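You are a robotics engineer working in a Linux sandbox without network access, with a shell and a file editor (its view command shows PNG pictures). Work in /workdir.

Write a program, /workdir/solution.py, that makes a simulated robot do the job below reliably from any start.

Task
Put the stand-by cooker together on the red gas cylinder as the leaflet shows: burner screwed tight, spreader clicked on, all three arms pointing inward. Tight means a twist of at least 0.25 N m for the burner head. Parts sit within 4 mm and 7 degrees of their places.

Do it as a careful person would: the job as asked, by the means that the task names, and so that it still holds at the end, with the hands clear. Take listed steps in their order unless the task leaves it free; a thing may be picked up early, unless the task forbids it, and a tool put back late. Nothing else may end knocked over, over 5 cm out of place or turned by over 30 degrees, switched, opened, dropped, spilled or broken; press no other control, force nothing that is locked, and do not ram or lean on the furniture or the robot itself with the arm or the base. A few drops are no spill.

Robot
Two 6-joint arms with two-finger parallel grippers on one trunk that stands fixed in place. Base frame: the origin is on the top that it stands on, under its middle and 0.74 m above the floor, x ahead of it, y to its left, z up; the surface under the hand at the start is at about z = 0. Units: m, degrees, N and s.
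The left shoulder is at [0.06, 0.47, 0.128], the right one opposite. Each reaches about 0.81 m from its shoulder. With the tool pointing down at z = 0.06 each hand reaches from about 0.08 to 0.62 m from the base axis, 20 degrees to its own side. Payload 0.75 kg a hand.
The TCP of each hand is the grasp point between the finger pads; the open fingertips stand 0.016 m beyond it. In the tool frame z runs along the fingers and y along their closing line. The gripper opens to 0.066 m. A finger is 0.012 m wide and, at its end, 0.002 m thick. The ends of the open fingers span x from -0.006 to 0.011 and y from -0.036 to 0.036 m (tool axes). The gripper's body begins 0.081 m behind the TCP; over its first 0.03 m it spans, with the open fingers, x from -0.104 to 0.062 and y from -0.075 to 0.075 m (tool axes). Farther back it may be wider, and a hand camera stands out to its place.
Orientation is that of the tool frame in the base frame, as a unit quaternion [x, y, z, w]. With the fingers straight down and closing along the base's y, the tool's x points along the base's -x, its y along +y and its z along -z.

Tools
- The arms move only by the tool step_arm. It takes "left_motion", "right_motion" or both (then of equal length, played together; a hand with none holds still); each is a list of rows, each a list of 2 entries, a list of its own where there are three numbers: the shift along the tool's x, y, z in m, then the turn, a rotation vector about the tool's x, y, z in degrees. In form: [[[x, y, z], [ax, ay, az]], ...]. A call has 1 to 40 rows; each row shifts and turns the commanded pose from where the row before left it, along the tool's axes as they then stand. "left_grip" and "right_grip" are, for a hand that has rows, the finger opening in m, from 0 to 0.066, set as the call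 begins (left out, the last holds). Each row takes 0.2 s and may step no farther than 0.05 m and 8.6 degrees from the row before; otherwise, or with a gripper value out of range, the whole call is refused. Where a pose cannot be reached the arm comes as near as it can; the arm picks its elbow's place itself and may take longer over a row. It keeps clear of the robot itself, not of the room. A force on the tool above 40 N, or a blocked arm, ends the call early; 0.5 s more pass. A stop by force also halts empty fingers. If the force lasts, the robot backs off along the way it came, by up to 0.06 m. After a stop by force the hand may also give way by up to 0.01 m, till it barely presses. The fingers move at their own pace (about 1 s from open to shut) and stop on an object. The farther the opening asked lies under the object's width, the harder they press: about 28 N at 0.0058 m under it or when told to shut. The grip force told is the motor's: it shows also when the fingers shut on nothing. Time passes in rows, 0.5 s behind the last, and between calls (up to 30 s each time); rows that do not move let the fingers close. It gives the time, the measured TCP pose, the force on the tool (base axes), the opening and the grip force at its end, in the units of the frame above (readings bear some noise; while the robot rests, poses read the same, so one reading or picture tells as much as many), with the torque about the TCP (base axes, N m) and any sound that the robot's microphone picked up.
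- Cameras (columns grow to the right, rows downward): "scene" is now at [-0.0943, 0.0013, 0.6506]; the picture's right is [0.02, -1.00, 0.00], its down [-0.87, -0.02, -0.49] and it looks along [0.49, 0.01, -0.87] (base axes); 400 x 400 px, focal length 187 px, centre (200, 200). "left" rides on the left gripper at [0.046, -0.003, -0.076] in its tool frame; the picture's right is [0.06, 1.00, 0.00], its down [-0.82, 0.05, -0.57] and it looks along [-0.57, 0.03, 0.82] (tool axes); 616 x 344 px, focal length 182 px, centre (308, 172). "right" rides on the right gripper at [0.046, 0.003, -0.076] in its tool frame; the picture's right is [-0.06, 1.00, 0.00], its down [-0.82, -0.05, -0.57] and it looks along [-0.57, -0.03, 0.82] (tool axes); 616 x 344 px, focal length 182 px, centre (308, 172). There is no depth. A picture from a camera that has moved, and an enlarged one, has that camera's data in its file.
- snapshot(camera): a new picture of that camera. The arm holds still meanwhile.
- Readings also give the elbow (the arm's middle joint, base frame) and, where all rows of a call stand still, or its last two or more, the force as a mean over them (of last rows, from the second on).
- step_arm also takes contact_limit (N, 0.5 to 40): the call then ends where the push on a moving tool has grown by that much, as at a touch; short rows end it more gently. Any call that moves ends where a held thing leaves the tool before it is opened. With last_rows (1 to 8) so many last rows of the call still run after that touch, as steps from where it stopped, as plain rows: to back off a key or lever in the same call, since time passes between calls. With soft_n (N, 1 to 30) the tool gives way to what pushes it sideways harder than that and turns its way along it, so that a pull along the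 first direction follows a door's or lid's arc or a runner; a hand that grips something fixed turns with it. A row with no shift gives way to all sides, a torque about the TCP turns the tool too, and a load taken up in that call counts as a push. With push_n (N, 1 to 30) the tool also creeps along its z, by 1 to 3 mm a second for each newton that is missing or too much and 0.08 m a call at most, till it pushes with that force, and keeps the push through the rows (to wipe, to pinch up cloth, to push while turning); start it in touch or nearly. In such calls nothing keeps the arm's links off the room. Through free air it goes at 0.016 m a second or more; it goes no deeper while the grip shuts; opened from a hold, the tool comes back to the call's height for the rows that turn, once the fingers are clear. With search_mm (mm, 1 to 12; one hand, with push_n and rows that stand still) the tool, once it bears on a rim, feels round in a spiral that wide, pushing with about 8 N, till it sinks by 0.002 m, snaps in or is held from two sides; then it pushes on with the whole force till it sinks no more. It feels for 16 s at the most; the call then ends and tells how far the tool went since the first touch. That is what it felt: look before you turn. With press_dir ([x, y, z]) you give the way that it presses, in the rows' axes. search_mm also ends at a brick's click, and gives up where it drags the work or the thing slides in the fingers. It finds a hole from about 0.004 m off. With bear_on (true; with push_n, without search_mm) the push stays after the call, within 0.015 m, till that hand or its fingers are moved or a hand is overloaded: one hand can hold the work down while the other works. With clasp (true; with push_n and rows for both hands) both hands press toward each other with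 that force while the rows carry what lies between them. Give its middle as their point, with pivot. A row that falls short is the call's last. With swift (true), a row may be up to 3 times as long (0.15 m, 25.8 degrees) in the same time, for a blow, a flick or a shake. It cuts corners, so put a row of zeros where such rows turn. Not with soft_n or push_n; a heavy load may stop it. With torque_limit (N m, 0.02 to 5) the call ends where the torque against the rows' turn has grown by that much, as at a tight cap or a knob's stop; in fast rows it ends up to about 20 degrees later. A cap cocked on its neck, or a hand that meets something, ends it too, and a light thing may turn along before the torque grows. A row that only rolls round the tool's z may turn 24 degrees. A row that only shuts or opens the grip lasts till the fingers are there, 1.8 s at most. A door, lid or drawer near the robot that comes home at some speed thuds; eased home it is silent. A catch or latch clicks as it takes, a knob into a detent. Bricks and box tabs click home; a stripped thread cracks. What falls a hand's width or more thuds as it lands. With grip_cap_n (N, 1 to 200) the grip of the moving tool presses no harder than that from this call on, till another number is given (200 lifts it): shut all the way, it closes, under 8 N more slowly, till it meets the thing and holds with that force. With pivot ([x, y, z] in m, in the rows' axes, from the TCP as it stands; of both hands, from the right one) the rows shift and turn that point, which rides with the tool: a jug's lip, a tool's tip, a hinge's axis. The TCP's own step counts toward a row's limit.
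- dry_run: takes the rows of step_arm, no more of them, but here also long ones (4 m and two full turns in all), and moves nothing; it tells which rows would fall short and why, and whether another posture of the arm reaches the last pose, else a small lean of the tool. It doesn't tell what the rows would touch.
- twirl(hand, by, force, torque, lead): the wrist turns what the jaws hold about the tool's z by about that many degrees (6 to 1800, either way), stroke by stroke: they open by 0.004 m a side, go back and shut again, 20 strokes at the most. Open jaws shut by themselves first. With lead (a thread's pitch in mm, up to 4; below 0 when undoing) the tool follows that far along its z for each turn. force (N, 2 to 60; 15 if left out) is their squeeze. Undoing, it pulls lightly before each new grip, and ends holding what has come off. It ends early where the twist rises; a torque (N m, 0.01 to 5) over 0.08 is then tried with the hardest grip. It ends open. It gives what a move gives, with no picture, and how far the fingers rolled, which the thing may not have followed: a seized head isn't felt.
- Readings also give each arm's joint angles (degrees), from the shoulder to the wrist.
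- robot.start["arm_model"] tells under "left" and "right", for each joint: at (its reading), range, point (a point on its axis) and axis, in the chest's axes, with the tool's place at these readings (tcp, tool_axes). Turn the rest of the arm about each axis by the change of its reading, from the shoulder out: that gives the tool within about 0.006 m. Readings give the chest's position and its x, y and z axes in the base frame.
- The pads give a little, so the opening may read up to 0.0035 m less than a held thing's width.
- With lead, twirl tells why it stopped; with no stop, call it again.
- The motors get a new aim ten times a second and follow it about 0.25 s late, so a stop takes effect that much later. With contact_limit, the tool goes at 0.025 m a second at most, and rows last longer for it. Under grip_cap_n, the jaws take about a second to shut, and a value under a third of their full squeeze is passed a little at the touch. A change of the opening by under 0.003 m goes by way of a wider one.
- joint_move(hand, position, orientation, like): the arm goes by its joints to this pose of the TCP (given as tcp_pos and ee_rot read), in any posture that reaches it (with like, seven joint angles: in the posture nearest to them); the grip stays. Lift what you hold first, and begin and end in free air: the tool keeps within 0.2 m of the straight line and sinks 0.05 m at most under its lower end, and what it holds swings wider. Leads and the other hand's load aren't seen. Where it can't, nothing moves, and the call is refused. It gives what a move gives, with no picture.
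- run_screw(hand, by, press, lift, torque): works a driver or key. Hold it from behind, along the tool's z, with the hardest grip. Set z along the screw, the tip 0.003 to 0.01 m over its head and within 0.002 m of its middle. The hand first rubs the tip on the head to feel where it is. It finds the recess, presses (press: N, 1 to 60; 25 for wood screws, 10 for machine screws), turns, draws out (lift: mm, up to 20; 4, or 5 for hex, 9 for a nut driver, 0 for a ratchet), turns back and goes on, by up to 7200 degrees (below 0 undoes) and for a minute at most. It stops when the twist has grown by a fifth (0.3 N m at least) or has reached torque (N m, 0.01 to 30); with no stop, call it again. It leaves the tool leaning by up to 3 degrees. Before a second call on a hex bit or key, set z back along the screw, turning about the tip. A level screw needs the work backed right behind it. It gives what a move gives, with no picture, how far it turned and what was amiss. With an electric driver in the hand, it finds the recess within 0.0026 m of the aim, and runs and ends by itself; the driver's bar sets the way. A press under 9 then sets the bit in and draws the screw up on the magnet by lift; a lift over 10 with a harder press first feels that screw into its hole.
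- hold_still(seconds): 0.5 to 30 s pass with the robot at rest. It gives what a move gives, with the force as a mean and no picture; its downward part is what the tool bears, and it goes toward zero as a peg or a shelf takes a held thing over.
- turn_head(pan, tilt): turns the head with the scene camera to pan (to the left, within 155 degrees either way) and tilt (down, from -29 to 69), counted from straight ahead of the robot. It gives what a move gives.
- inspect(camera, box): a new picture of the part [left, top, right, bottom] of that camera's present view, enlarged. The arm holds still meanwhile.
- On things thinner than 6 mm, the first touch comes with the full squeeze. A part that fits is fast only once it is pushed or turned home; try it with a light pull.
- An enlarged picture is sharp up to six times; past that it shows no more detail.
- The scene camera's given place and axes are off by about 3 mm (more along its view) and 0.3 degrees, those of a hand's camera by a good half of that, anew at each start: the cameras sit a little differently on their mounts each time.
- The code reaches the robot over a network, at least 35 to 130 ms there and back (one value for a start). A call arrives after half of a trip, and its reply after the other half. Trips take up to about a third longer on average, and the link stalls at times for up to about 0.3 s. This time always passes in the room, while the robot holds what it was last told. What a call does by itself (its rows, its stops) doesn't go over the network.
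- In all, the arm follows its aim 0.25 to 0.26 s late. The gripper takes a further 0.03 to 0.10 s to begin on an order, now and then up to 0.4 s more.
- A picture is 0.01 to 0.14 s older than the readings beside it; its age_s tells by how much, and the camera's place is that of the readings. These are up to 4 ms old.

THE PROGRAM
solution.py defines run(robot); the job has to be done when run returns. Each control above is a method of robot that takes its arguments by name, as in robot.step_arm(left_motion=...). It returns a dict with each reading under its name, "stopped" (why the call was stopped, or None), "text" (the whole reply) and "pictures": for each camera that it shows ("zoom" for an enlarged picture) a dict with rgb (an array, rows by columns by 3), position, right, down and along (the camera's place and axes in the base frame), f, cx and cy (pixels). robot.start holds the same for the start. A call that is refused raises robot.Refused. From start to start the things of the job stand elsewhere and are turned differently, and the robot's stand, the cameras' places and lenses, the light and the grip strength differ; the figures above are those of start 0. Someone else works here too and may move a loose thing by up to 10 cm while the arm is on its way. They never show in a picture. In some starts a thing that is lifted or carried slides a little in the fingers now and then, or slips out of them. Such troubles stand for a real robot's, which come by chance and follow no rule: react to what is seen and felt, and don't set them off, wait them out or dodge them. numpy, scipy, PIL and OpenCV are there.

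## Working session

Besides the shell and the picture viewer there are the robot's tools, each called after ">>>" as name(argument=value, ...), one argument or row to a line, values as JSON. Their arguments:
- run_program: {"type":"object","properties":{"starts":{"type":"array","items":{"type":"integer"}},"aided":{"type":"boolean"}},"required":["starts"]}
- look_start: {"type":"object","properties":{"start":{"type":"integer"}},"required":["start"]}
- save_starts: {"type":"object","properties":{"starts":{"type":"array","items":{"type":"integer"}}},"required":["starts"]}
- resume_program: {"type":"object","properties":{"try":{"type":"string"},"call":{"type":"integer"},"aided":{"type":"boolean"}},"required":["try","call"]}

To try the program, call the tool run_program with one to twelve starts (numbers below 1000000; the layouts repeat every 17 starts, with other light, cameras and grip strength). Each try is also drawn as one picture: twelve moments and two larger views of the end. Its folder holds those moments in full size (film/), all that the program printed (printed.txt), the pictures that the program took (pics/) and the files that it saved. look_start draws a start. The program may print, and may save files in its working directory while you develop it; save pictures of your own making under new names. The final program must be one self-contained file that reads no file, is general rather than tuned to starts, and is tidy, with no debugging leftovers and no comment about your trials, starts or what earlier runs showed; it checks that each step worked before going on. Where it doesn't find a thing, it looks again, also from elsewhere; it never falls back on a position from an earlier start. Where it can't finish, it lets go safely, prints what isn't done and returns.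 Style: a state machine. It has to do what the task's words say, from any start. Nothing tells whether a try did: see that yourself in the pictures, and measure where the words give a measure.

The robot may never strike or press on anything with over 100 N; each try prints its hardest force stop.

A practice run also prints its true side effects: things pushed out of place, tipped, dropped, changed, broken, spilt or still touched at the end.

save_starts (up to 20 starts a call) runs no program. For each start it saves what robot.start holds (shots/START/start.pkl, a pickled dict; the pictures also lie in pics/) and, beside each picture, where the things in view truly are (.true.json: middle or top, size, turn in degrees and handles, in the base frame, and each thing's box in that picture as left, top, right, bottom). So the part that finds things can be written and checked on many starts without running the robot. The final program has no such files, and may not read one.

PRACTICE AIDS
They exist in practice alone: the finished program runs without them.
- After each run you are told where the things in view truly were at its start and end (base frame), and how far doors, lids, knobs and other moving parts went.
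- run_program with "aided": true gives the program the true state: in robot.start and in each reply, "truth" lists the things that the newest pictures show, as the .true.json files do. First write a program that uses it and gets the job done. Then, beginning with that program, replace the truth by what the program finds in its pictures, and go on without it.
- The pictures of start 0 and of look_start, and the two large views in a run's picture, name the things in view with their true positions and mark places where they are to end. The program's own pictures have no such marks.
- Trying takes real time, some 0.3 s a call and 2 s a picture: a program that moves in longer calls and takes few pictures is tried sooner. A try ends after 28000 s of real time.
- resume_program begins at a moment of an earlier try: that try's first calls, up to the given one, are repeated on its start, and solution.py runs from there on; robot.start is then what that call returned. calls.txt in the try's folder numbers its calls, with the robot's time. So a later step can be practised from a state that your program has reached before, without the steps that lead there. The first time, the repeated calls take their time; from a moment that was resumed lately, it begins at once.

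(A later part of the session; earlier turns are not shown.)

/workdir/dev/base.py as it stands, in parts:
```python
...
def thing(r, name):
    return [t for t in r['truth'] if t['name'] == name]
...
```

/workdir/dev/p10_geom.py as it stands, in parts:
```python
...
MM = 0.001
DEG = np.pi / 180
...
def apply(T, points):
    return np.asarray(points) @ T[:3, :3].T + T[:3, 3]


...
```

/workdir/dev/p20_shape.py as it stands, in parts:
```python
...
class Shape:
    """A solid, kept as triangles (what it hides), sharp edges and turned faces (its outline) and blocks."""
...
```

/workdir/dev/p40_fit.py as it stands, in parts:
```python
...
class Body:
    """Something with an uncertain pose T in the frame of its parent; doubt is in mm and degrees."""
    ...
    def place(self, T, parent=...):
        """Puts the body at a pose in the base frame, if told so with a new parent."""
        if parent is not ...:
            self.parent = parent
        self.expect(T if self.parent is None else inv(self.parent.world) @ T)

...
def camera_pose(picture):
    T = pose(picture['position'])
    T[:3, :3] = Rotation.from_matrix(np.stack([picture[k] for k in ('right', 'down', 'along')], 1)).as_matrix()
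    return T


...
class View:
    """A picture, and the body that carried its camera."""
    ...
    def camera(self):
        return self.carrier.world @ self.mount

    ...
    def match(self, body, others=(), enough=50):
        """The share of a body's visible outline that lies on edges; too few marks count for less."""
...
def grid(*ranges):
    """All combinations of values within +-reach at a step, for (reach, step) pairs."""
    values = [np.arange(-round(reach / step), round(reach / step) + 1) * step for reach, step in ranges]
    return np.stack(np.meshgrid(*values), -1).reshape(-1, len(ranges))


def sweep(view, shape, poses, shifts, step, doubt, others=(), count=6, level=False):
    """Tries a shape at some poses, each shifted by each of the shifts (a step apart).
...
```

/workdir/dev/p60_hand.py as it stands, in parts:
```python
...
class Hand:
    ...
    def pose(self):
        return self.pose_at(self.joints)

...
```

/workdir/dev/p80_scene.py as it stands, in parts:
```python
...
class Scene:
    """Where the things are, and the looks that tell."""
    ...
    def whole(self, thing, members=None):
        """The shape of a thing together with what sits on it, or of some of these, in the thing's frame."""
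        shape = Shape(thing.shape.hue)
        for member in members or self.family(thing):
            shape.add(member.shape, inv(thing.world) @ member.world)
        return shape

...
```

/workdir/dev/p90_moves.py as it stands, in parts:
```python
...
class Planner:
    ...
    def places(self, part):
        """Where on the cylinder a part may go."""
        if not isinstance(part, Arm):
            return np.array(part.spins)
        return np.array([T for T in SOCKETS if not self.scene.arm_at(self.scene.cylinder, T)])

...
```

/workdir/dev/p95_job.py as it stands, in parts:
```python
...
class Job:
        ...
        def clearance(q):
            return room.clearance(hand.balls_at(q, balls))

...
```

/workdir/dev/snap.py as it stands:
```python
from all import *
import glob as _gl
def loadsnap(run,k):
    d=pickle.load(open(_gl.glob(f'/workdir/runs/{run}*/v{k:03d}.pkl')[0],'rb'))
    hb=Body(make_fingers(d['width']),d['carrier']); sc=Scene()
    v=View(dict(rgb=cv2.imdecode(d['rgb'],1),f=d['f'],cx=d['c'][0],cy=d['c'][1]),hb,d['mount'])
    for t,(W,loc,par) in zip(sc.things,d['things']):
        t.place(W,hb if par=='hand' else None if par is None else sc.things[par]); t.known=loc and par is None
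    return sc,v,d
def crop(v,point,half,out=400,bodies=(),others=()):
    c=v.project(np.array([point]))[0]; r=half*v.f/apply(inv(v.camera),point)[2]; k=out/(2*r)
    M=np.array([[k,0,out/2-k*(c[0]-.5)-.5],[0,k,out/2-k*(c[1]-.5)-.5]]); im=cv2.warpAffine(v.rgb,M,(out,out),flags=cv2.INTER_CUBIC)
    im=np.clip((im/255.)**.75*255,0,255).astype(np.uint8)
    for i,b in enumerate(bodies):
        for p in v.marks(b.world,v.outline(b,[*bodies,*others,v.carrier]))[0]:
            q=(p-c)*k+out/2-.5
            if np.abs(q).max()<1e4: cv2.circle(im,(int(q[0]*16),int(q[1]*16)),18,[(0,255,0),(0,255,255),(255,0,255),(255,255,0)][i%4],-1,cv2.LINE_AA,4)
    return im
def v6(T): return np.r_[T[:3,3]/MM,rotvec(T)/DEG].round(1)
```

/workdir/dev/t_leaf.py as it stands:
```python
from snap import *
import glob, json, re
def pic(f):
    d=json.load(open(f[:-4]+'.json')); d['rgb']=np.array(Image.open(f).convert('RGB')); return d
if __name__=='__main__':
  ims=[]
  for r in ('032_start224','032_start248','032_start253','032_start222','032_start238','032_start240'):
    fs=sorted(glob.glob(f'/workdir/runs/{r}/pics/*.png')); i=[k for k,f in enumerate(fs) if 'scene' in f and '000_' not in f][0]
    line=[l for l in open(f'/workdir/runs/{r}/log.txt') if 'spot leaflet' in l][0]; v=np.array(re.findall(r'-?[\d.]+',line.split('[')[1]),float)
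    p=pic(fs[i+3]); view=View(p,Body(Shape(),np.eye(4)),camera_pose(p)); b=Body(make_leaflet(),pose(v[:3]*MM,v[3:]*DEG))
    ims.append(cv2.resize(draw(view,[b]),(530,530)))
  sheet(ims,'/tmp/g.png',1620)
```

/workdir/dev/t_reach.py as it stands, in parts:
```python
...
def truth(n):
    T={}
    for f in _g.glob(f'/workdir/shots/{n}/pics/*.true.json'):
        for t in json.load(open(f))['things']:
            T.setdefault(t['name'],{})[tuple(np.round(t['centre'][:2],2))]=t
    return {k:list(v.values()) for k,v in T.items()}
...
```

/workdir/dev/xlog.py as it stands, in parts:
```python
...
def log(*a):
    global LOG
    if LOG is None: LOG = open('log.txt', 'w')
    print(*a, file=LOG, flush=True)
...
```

View /tmp/g.png

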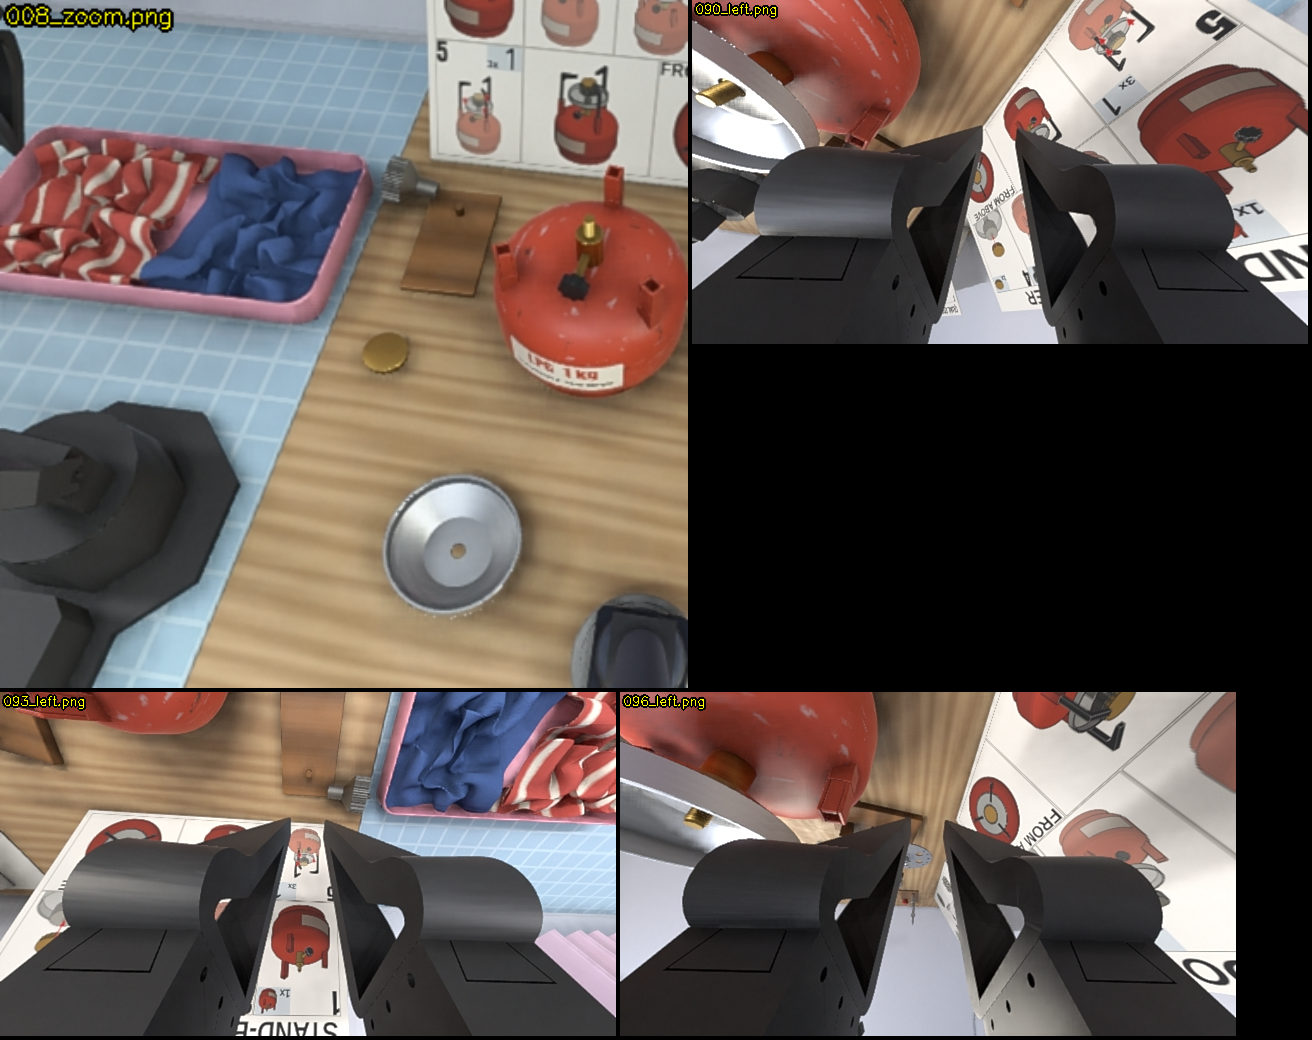

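```bash
cd /workdir/dev; cat > t_wide.py <<'E'
import os; os.environ['OMP_NUM_THREADS']=os.environ['OPENBLAS_NUM_THREADS']='1'
from snap import *
from t_leaf import pic
import all as A, re, sys, time
from multiprocessing import Pool
cv2.setNumThreads(1)
def setup(run):
    d=f'/workdir/runs/{run}'; sc=Scene(); L=open(d+'/log.txt').read().split('\n')
    fs=sorted(glob.glob(d+'/pics/*_zoom.png'))[:2]
    P={}
    for l in L:
        m=re.match(r'  spot (.*) True \[(.*)\]',l)
        if m and m[1] not in P: v=np.array(m[2].split(),float); P[m[1]]=pose(v[:3]*MM,v[3:]*DEG)
    cam=Body(Shape(),np.eye(4)); views=[View(p,cam,camera_pose(p)) for p in map(pic,fs)]
    along=views[0].camera[:3,2]; whole=camera_pose(pic(sorted(glob.glob(d+'/pics/*_scene.png'))[1]))[:3,2]
    ch=pose(-whole*P['cylinder'][2,3]/whole[2]); cam.place(ch); P['cylinder']=ch@P['cylinder']
    for t in (sc.leaflet,sc.cylinder,sc.tray,sc.holder,sc.shield):
        if t.name in P: t.place(P[t.name],None); t.known=True
    return sc,cam,views,P
def ranks(sc,thing,cam,view,truth,count=24):
    shape,others,room=sc.whole(thing),[cam,*sc.others(thing)],sc.room(thing,floor=-1)
    free=lambda places: room.clearance((np.pad(places[:,:2],((0,0),(0,2)))+[0,0,0.015,0])[:,None])>0.012
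    (x,y),(a,b)=thing.region; places=A.grid((a,thing.step),(b,thing.step),(0,1))+[x,y,0]
    out=[]; _fit=A.fit
    def f(s,*a,**k): _fit(s,*a,**k); out.append(s[0][1])
    A.fit=f; t=time.time(); r=A.sweep(view,shape,thing.rests,places[free(places)],thing.step,((4,4,thing.heave),thing.sway),others,count,level=True); A.fit=_fit
    like={id(b):m for m,b in r}; d=[np.linalg.norm((apply(b.T,shape.middle)-truth)[:2]) for b in out]
    return ' '.join((f'[{like[id(b)]*100:.0f}]' if e<0.014 else f'({like[id(b)]*100:.0f})' if e<0.03 else f'{like[id(b)]*100:.0f}') for b,e in zip(out,d))+f' {time.time()-t:.0f}s'
def one(run):
    sc,cam,views,P=setup(run); truth=apply(P['burner head'],sc.head.shape.middle)
    v=views[0] if truth[1]>0.09 else views[1]
    return run,truth[:2].round(2),ranks(sc,sc.head,cam,v,truth)
if __name__=='__main__':
    runs=[r.split('/')[-1] for p in ('031','032','035','037') for r in sorted(glob.glob(f'/workdir/runs/{p}_*'))]
    runs=[r for r in runs if int(r.split('start')[1])%17 in (2,3)]+['037_start273','037_start278','037_start283','037_start288']
    for r in Pool(2).imap(one,runs): print(*r,flush=True)
E
python3 t_wide.py
```

```text
031_start224 [0.49 0.22] [59] (38) 20 [52] (49) 28 45 16 (38) 46 44 28 (33) 28 (39) 16 28 19 17 (33) 45 (40) 26 (42) 12s
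032_start224 [0.49 0.22] (42) 26 30 [57] 16 (42) 23 [35] 31 11 (34) [36] 25 [34] 27 (34) 14 25 42 20 16 (30) 20 40 10s
032_start240 [0.45 0.31] [46] (35) (35) [37] [40] (38) 26 [27] 19 [41] (34) 28 [31] 26 16 0 [27] 14 29 [32] 24 22 22 18 10s
035_start224 [ 0.45 -0.32] 39 22 29 41 32 39 33 32 59 43 29 33 24 25 26 10 31 30 50 33 32 49 18 29 11s
035_start257 [0.46 0.32] 29 28 28 28 [32] (28) (31) 25 40 48 [33] 12 [41] [27] 29 22 22 18 25 17 16 [32] [33] 32 10s
037_start257 [0.46 0.32] 47 27 26 [30] (33) 22 28 27 24 [39] 23 39 16 16 [34] 28 15 (32) [31] 16 37 16 17 (26) 9s
037_start275 [0.49 0.21] [34] [34] (30) [49] [38] (38) 34 (32) 22 32 42 41 (39) 38 (39) 42 32 (34) 28 27 40 29 (29) 29 10s
037_start273 [0.1  0.15] [90] [53] (63) (52) [62] [57] [58] 33 (53) 22 [31] 25 [28] (25) 27 17 17 22 (33) [60] 31 35 23 21 9s
037_start278 [ 0.44 -0.01] (55) (44) (53) [82] (57) (55) 54 (50) [65] 25 47 24 (54) [42] 29 26 28 34 43 28 21 38 32 39 10s
037_start283 [ 0.46 -0.05] (79) [92] (73) [67] (56) 64 (59) [55] (80) 43 48 (61) 35 57 [92] 46 (59) [35] (56) 18 33 (30) 13 (38) 11s
037_start288 [ 0.48 -0.03] [79] (56) (59) 51 [54] 47 (57) (43) [54] [48] (52) 26 (48) (59) [36] 46 (33) 44 (38) [37] (37) 37 23 31 10s
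```

```bash
cd /workdir; ls; ls dev; wc -l dev/p*.py; cat dev/build.sh
```

```text
dev
pics
runs
shots
solution.py
start0
all.py
base.py
build.sh
e1.py
e2.py
e3.py
e4.py
e5.py
ed.py
h0.py
lg.sh
mates.py
mont.py
old
p10_geom.py
p20_shape.py
p30_parts.py
p40_fit.py
p50_kin.py
p60_hand.py
p70_plan.py
p80_scene.py
p90_moves.py
p95_job.py
plot.py
pm.py
snap.py
t1.py
t2.py
t_bias.py
t_det.py
t_det2.py
t_det3.py
t_det4.py
t_drop.py
t_h1.py
t_h2.py
t_h3.py
t_hole.py
t_lag.py
t_lag2.py
t_lag3.py
t_lag4.py
t_lag5.py
t_leaf.py
t_leaf2.py
t_leaf3.py
t_leaf4.py
t_lie.py
t_mate.py
t_peck.py
t_plan.py
t_rand.py
t_reach.py
t_s2.py
t_s3.py
t_s4.py
t_s5.py
t_slide.py
t_stat.py
t_tray.py
t_tray2.py
t_tune.py
t_tune2.py
t_tune3.py
t_wide.py
tp.sh
util.py
vs.py
x0.py
x1.py
x2.py
x3.py
x4.py
x5.py
x6.py
xlog.py
xres.py
    97 dev/p10_geom.py
   174 dev/p20_shape.py
    89 dev/p30_parts.py
   324 dev/p40_fit.py
    60 dev/p50_kin.py
   267 dev/p60_hand.py
    85 dev/p70_plan.py
   421 dev/p80_scene.py
   176 dev/p90_moves.py
   480 dev/p95_job.py
     9 dev/plot.py
    13 dev/pm.py
  2195 total
#!/bin/bash
cd /workdir; cat dev/p[0-9]*_*.py "$@" > solution.py; python3 -c "import ast;ast.parse(open('solution.py').read())"
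```

```bash
cd /workdir/dev; cat p80_scene.py
```

```text
# ---------------------------------------------------------------------------- the things of the job

RELAY = 25  # the cost of laying a part down on its way, to take it anew


def spun(T, step, span=360):
    return [turn('z', a) @ T for a in range(0, span, step)]


def around(reach, step, rise=0.0):
    """Shifts across the table, and up and down by a rise."""
    return grid((reach, step), (reach, step), (rise, 2 * step))


class Thing(Body):
    """Something to be found.

    rests are the poses in which it may stand or lie at the origin; sway (degrees) and heave (mm) tell how
    far it may seem to be off them.  It is sought in steps of step over the region (middle, half sides);
    the likeness sure will do if there is no better one, and one that is higher by lead ends the search."""

    name, make, rests, sway, heave, step = '', None, [np.eye(4)], (0.3, 0.3, 3), 0, 0.005
    region, sure, lead = ((0.35, 0.08), (0.34, 0.45)), 0.5, 0.0
    strayed = False  # whether it has been lost from a hand or from its place

    def __init__(self, T=np.eye(4), parent=None):
        super().__init__(type(self).make(), T, parent=parent)
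        self.known = False

    @property
    def located(self):
        """Whether it is known where this is, or what it sits on; a thing in a hand doesn't count."""
        return getattr(self.chain[-1], 'known', False)

    @property
    def in_the_way(self):
        """Whether to keep clear of it: a big thing that has been lost may well be about where it was."""
        return self.located or isinstance(self.chain[-1], (Cylinder, Holder)) and self.chain[-1].strayed

    @property
    def resting(self):
        """The pose to be expected, without the lean and height that a hand's errors lend it."""
        top = apply(self.T, [0, 0, 0.14])
        return shift(*top[:2]) @ turn('z', heading(self.T[:3, 0]))

    @property
    def stances(self):
        """The poses that a close look has to try."""
        return [self.resting]

    def rests_near(self, T):
        """Its rests, with their middles over that of a pose."""
        middle = self.shape.middle
        return [pose((apply(T, middle) - apply(R, middle)) * [1, 1, 0]) @ R for R in self.rests]

    def credit(self, view, T):
        """How well a view agrees with a pose in what the outline doesn't tell."""
        return 1.0


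class Leaflet(Thing):
    name, make, sway, step, region = 'leaflet', make_leaflet, (0.2, 0.3, 2), 0.01, ((0.54, 0.08), (0.17, 0.3))
    sure = 0.58
    rests = [turn('z', a) for a in range(-15, 16, 3)]


class Tray(Thing):
    name, make, sway, step, region = 'tray', make_tray, (0.2, 0.2, 2), 0.008, ((0.39, 0.53), (0.15, 0.2))
    rests = [turn('z', a) for a in range(-12, 13, 3)]


class Cylinder(Thing):
    name, make, heave, sure = 'cylinder', make_cylinder, 4, 0.54

    @property
    def rests(self):
        return spun(turn('z', heading(self.T[:3, 0]) - 60), 5, 120)


class Socket(Thing):
    name, make, sure = 'socket', make_socket, 0.56


class Holder(Thing):
    name, make, rests, sure = 'arm holder', make_holder, spun(np.eye(4), 8), 0.58


class Part(Thing):
    """Something to be mounted.

    grasps are (cost, tool pose) pairs, which may be turned by any of spins; those that cost RELAY or
    more serve only to lay it elsewhere.  The fingers come opened to opening, read within widths when they hold, and
    let go by opening to parting.
    entry, release and seat are the heights of its foot over the cylinder's bottom where it meets what
    takes it, where it is let go and where it ends; play (mm, degrees) is how loosely it sits there."""

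    spins, lifts, step, lead = spun(np.eye(4), 10), (0.06,), 0.004, 0.1
    grasps, opening, widths, parting = [], 0.066, (0, 0), 0.066
    entry, release, seat, play = 0, 0, 0, (0.3, 0.5)
    tall = 0.0  # how much farther than usual it reaches up between the fingers
    slide = 0.012  # how far it can slide in the fingers
    aside = 0.0  # how far it has to be held aside for the cylinder to be seen
    crown = 0.0  # the height of the top on which it can be pressed home
    pressed = False  # whether that has been tried since it was set on

    @property
    def stances(self):
        return [self.T, *self.rests_near(self.T)]

    @property
    def poised(self):
        """Its pose; if it sits loosely on something, the upright one in the middle of its play."""
        if self.parent is None:
            return self.T
        return self.parent.world @ pose(self.T[:3, 3]) @ turn('z', heading(self.T[:3, 0]))

    def settled(self, T):
        """The rest that it falls into when it is let go at a pose."""
        rests = np.concatenate(np.array(self.rests_near(T))[:, None] @ np.array(self.spins))
        return rests[np.argmax((rests[:, :3, :3] * T[:3, :3]).sum((1, 2)))]

    def backed(self, tools, share=1.0):
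        """Tool poses drawn back along the fingers till these are clear of the part, or by a share of that."""
        tools, way = tools.copy(), tools[..., :3, 2]
        tools[..., :3, 3] -= share * way * (0.05 + self.tall * way[..., 2:] ** 4)
        return tools


class Shield(Part):
    name, make, sway, sure = 'wind shield', make_shield, (1, 1, 0), 0.48
    grasps = [((lean / 20) ** 2, shift(-0.055, 0, 0.028) @ downward(90, lean) @ shift(z=-0.008)) for lean in range(-30, 31, 10)]
    opening, widths, parting, aside = 0.026, (0.0008, 0.006), 0.018, 0.09
    entry, release, seat, play = 0.178, 0.160, 0.158, ((1, 1, 0.3), 0.5)


class Head(Part):
    name, make, sway, sure = 'burner head', make_head, (5, 5, 0), 0.47
    rests = [shift(z=0.002), shift(z=0.063) @ turn('y', 180)]
    rests += [T for tilt in (66, 78, 90) for T in spun(shift(z=0.025) @ turn('y', tilt) @ shift(z=-0.037), 12)]
    rests += [turn('z', a) @ shift(z=0.001) @ turn('y', 165) @ shift(z=-0.063) @ turn('z', a) for a in range(0, 360, 30)]
    widths, pitch = (0.046, 0.054), 0.0015
    entry, release, seat, play = 0.178, 0.167, 0.160, ((0.3, 0.3, 1.5), 0.5)

    @staticmethod
    def grasp(lean):
        return shift(z=0.047) @ downward(0, lean) @ shift(z=-0.005)

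    @property
    def grasps(self):
        grasps = [(((lean - 15) / 25) ** 2 if abs(lean) < 75 else RELAY, self.grasp(lean)) for lean in range(-110, 111, 10)]
        return grasps + [(RELAY, self.grasp(135)), (2 * RELAY, self.grasp(165))]


class Spreader(Part):
    name, make, sway, sure, step = 'flame spreader', make_spreader, (8, 8, 0), 0.55, 0.003
    rests = [shift(z=0.004), shift(z=0.014) @ turn('y', 180)]
    grasps = [((lean / 20) ** 2, shift(z=0.009) @ downward(0, lean) @ shift(-0.002, 0, -0.0115 - abs(lean) * 0.08 * MM))
              for lean in range(-30, 31, 10)]
    # Upside down: by a corner of the fingertips, to be turned over; from above, to be moved to where that can be done.
    grasps += [(cost, shift(z=0.0086) @ downward(0, lean) @ shift(x * MM, 0, -0.0165))
               for cost, lean, x in ((RELAY, 135, 2.2), (3 * RELAY, 180, -2.8))]
    opening, widths, parting = 0.058, (0.034, 0.046), 0.056
    entry, release, seat, crown = 0.2235, 0.2165, 0.2165, 0.0116

    def credit(self, view, T):
        """Only its underside has a dark hole in the middle."""
        under = apply(inv(T), view.camera[:3, 3])[2] < 0
        face = apply(T, grid((0.012, MM), (0.012, MM), (0, 1)) + self.crown * UP * (not under))
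        light = cv2.GaussianBlur(sample(view.rgb, view.project(face)).mean(-1).reshape(25, 25), (0, 0), 1.2) + 5
        holed = (light / cv2.morphologyEx(light, cv2.MORPH_CLOSE, np.ones((13, 13))))[7:-7, 7:-7].min() < 0.65
        return 1.0 if holed == under else 0.6


class Arm(Part):
    name, make, sway, sure = 'pot support arm', make_arm, (1.5, 1.5, 3), 0.55
    rests = [T for side in (-90, 90) for T in spun(shift(z=0.004) @ turn('x', side) @ shift(z=-0.07), 8)]
    spins, lifts, tall, slide = [np.eye(4)], (0.012, 0.03, 0.06), 0.028, 0.045
    # By its flat sides; by its edges, clear of its bar; by the fingertips if it lies.  The camera keeps its foot in sight.
    grasps = [((height - 60) / 12 + (lean / 45) ** 2, shift(z=height * MM) @ downward(0, lean))
              for height in (60, 66, 72) for lean in (0, 10, 20, 30, 40)]
    grasps += [(1 + (lean / 45) ** 2, shift(z=height * MM) @ downward(yaw, lean) @ shift(7 * MM)) for yaw in (-90, 90)
               for height, lean in ((71, 35), (70, 42), (76, 42), (70, 50), (77, 50), (70, 57))]
    grasps += [(4, shift(z=0.054) @ downward(yaw, lean) @ shift(z=-0.013)) for yaw in (-90, 90) for lean in (58, 64, 70)]
    grasps += [(RELAY, shift(z=height * MM) @ downward(yaw, lean) @ shift(z=-0.013)) for yaw in (-90, 90)
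               for height in (40, 62, 84) for lean in (-115, -90, -65, 65, 90, 115)]
    opening, widths, parting = 0.021, (0.005, 0.0115), 0.017
    entry, release, seat, play, crown = 0.158, 0.137, 0.128, (0.4, 1), 0.115


SOCKETS = [turn('z', 120 * k) @ shift(0.075) @ turn('z', 180) for k in range(3)]
SLOTS = [shift(0, y, 0.015) @ turn('y', 1) for y in (-0.055, 0, 0.055)]


class Turned(Setback):
    """A part lies otherwise than it seemed from afar."""

    remedy = 'choose'


class Laid(Setback):
    """A part had to be laid down on its way."""

    remedy = 'survey'


class Lost(Setback):
    """A thing is not where it was."""

    def __init__(self, thing):
        super().__init__(f'the {thing.name} is not where it was')
        self.thing = thing


class Scene:
    """Where the things are, and the looks that tell."""

    TILES = [np.array(list(itertools.product((0.03, 0.62), ys, (0, 0.05)))) for ys in ((0.04, 0.5), (-0.33, 0.14))]

    def __init__(self):
        self.stand = Body(make_stand(), np.eye(4))
        self.leaflet, self.tray, self.cylinder, self.holder = Leaflet(), Tray(), Cylinder(), Holder()
        self.shield, self.head, self.spreader = Shield(), Head(), Spreader()
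        self.arms = [Arm(parent=self.holder).expect(T, Arm.play) for T in SLOTS]
        self.sockets = [Socket(T, self.cylinder) for T in SOCKETS]
        self.parts = [self.shield, self.head, self.spreader, *self.arms]
        self.things = [self.leaflet, self.cylinder, self.holder, *self.parts, *self.sockets, self.tray]
        self.mounted, self.tight, self.clicked = [], False, False

    def arm_at(self, base, T):
        return next((arm for arm in self.arms if arm.parent is base and np.linalg.norm((arm.T - T)[:2, 3]) < 0.02), None)

    def socket_at(self, place):
        return min(self.sockets, key=lambda socket: gap(socket.T, place))

    def place_of(self, part):
        """The place on the cylinder that a part has."""
        return self.socket_at(part.T).T if part in self.arms else np.eye(4)

    def lose(self, thing):
        """Notes that it is no longer known where a thing is."""
        thing.place(thing.world, None)
        thing.known, thing.strayed = False, True
        self.mounted = [part for part in self.mounted if part is not thing]

    def family(self, thing):
        """A thing and what sits on it."""
        return [other for other in self.things if thing in other.chain]

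    def others(self, thing=None):
        """The known things that are neither this one, nor on it, nor in a hand."""
        return [other for other in self.things if thing not in other.chain and other.located]

    def room(self, without=None, floor=Room.FLOOR):
        return Room([self.stand, *(thing for thing in self.things if thing.in_the_way and without not in thing.chain)], floor)

    def cast(self, view, without=()):
        """The bodies that may hide something in a view."""
        return [view.carrier, *(thing for thing in self.others() + self.held if thing not in without)]

    def whole(self, thing, members=None):
        """The shape of a thing together with what sits on it, or of some of these, in the thing's frame."""
        shape = Shape(thing.shape.hue)
        for member in members or self.family(thing):
            shape.add(member.shape, inv(thing.world) @ member.world)
        return shape

    def spot(self, thing, camera, views):
        """Seeks a thing where it last was, then all over the table in some views; tells whether it is found."""
        shape, others, room = self.whole(thing), [camera.body, *self.others(thing)], self.room(thing, floor=-1)
        doubt, found = ((4, 4, thing.heave), thing.sway), []

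        def free(places):
            return room.clearance((np.pad(places[:, :2], ((0, 0), (0, 2))) + [0, 0, 0.015, 0])[:, None]) > 0.012

        def matches(view, poses, shifts, step):
            results = sweep(view, shape, poses, shifts, step, doubt, others, level=True)
            return [(likeness * thing.credit(view, guess.T) * min(1.0, view.bared(guess, others) / 0.6), guess)
                    for likeness, guess in results if free(apply(guess.T, [shape.middle]))[0]]

        def guesses():
            if thing.known:
                yield thing.world
            (x, y), (a, b) = thing.region
            places = grid((a, thing.step), (b, thing.step), (0, 1)) + [x, y, 0]
            for view in views:
                results = matches(view, thing.rests, places[free(places)], thing.step)
                middles = np.array([apply(guess.T, shape.middle) for _, guess in results])
                for k in leaders([likeness - 0.55 * thing.sure for likeness, _ in results] or [0], middles, 0.02, 2):
                    yield results[k][1].T

        for T in guesses():
            view = camera.view(margin(apply(T, shape.corners), 0.015))
            found += matches(view, thing.rests_near(T), around(0.02, thing.step / 2), thing.step / 2)
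            if best(found)[0] > thing.sure + thing.lead:
                break
        likeness, guess = best(found)
        if likeness > thing.sure:
            thing.place(guess.T, None)
            thing.known = True
        return likeness > thing.sure

    def recall(self, part, camera):
        """Seeks a strayed part in the holder and on the cylinder; tells whether it is found."""
        berths = [(self.cylinder, np.eye(4))]
        if part in self.arms:
            berths = [(self.holder, T @ shift(z=-part.seat)) for T in SLOTS] + [(self.cylinder, T) for T in SOCKETS]
        for base, place in berths:
            if base.known and not self.arm_at(base, place):
                part.place(base.world @ place @ shift(z=part.seat), base)
                view = camera.view(margin(apply(part.world, part.shape.corners), 0.02))
                if self.fathom(view, part, place) > part.sure:
                    return True
        self.lose(part)
        return False

    def sight(self, hand, thing, reach=0.02):
        """Finds a thing again with a hand's camera, near where it was."""
        view = hand.view(margin(apply(thing.world, thing.shape.corners), reach))
        results = sweep(view, self.whole(thing), thing.stances, around(reach, 0.002, 0.008), 0.002,
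                        (3, thing.sway), self.cast(view, self.family(thing)), 8)
        likeness, guess = best((likeness * thing.credit(view, guess.T) - min(angle(guess.T[:3, 2], thing.T[:3, 2]), 25) / 600, guess)
                               for likeness, guess in results)
        if likeness < 0.45:
            raise Lost(thing)
        thing.place(guess.T)
        if thing is self.cylinder:
            self.swivel(view)

    def swivel(self, view):
        """Finds out from its sockets whether the cylinder has been turned."""
        cylinder, riders = self.cylinder, self.sockets + [arm for arm in self.arms if arm.parent is self.cylinder]
        shape, others = self.whole(cylinder, riders), self.cast(view, riders)
        poses = [cylinder.T @ turn('z', a) for a in range(-24, 25)]
        likeness, guess = best(sweep(view, shape, poses, around(MM, MM), 1.5 * MM, (0.7, (0.1, 0.1, 1)), others, 3))
        if likeness > max(Socket.sure, view.match(Body(shape, cylinder.T), others) + 0.15):
            cylinder.place(guess.T)

    @property
    def held(self):
        return [thing for thing in self.things if thing.parent not in (None, *self.things)]

    def refine(self, views, doubts, spreads=(1.2, 0.8, 0.5, 0.3)):
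        """Fits things, with what sits on them, to views from one place; gives each one's best match."""
        members = [member for thing in doubts for member in self.family(thing)]
        others = self.cast(views[0])
        for thing, doubt in doubts.items():
            thing.expect(thing.T, doubt)
        fit([(view, member) for view in views for member in members], others, spreads, trust=0.15)
        for thing in doubts:
            thing.expect(thing.T)
        return {member: max(view.match(member, others, 25) for view in views) for member in members}

    def seek(self, view, thing, frame, doubt, *searches):
        """Finds a thing that may have shifted, and gives its likeness.

        Each search (poses, shifts, wariness) tries a frame on the thing at some poses and shifts.
        A new pose has to fit better than the old one; the more wary, the better for each mm and degree."""
        shape, others = Shape(thing.shape.hue).add(thing.shape, inv(frame)), self.cast(view, self.family(thing))
        stayed = Body(shape, thing.world @ frame, doubt)
        fit([(view, stayed)], others, (1, 0.7, 0.5, 0.3), trust=0.15)
        options = [(view.likeness(stayed, others), 0.0, stayed)]
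        for poses, shifts, wariness in searches:
            options += [(likeness, 0.08 + wariness * np.dot(gap(stayed.T, body.T), (1 / MM, 1)), body)
                        for likeness, body in sweep(view, shape, poses, shifts, MM, doubt, others, 4)]
        likeness, _, found = max(options, key=lambda option: option[0] - option[1])
        thing.place(found.T @ inv(frame))
        return likeness

    def gauge(self, view, part, grasp):
        """Finds how a part sits in the fingers, where it may have swung, and slid down or, less likely, across."""
        tool = part.world @ grasp
        across = unit(np.cross(tool[:3, 1], UP))
        down = np.cross(tool[:3, 1], across)
        slides, shifts = ((grid((reach, MM), (part.slide / 2 + 0.004, MM)) + [0, part.slide / 2 - 0.004]) @ [across, down]
                          for reach in (0, 0.008))
        poses = [tool @ turn('y', a) for a in range(-24, 25, 2)]
        return self.seek(view, part, grasp, ((1.5, 0.4, 1.5), (0.7, 2, 0.7)), (poses, slides, 0.001), (poses, shifts, 0.005))

    def fathom(self, view, part, place):
        """Finds how deep a part sits in its place."""
        depth = (part.entry - part.seat) / 2
        middle = part.parent.world @ place @ shift(z=part.seat + depth)
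        return self.seek(view, part, np.eye(4), (1, 1), ([middle], grid((0.002, MM), (0.002, MM), (depth + 0.002, MM)), 0))

    def hoisted(self, view, height):
        """Whether the holder has come up with an arm that was raised by some height."""
        holder, start = self.holder, self.holder.T
        shifts = grid((0.004, MM), (0.004, MM), (height / 2, MM))
        likeness = self.seek(view, holder, np.eye(4), (1.5, 1.5), ([shift(z=height / 2) @ start], shifts, 0))
        rise = holder.T[2, 3] - start[2, 3]
        holder.place(start)
        return likeness > 0.5 and rise > 6 * MM

    def sheathed(self, view, arm):
        """Whether an arm's foot is hidden, as it is inside a socket."""
        eye = apply(inv(arm.world), view.camera[:3, 3])
        pixels = view.project(apply(arm.world, unit(eye * [1, 1, 0]) * 3 * MM + np.outer([2, 3, 4, 5], UP) * MM))
        return not view.holds(pixels).all() or sample(view.tint(GREY_HUE), pixels).mean() < 0.5

    def seated(self, part, loose):
        """Whether a part on the cylinder sits as it should, or, if it may be loose, as it should when just let go."""
        off = inv(self.place_of(part)) @ part.T
        highest = (part.release if loose and part is self.head else part.seat) + 4.5 * MM
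        upright = np.linalg.norm(off[:2, 3]) < 3 * MM and angle(off[:3, 2], UP) < 6
        return upright and off[2, 3] < highest and (part is not self.spreader or self.clicked)

    def mount(self, part):
        part.expect(self.place_of(part) @ shift(z=part.T[2, 3] if part is self.head else part.seat), part.play)
        if part not in self.mounted:
            self.mounted.append(part)


def margin(points, width):
    """Points that take in some others with a margin."""
    return np.vstack([points[::5] + width * way for way in (*np.eye(3), *-np.eye(3))])


def best(results):
    return max(results, key=lambda result: result[0], default=(0.0, None))
```

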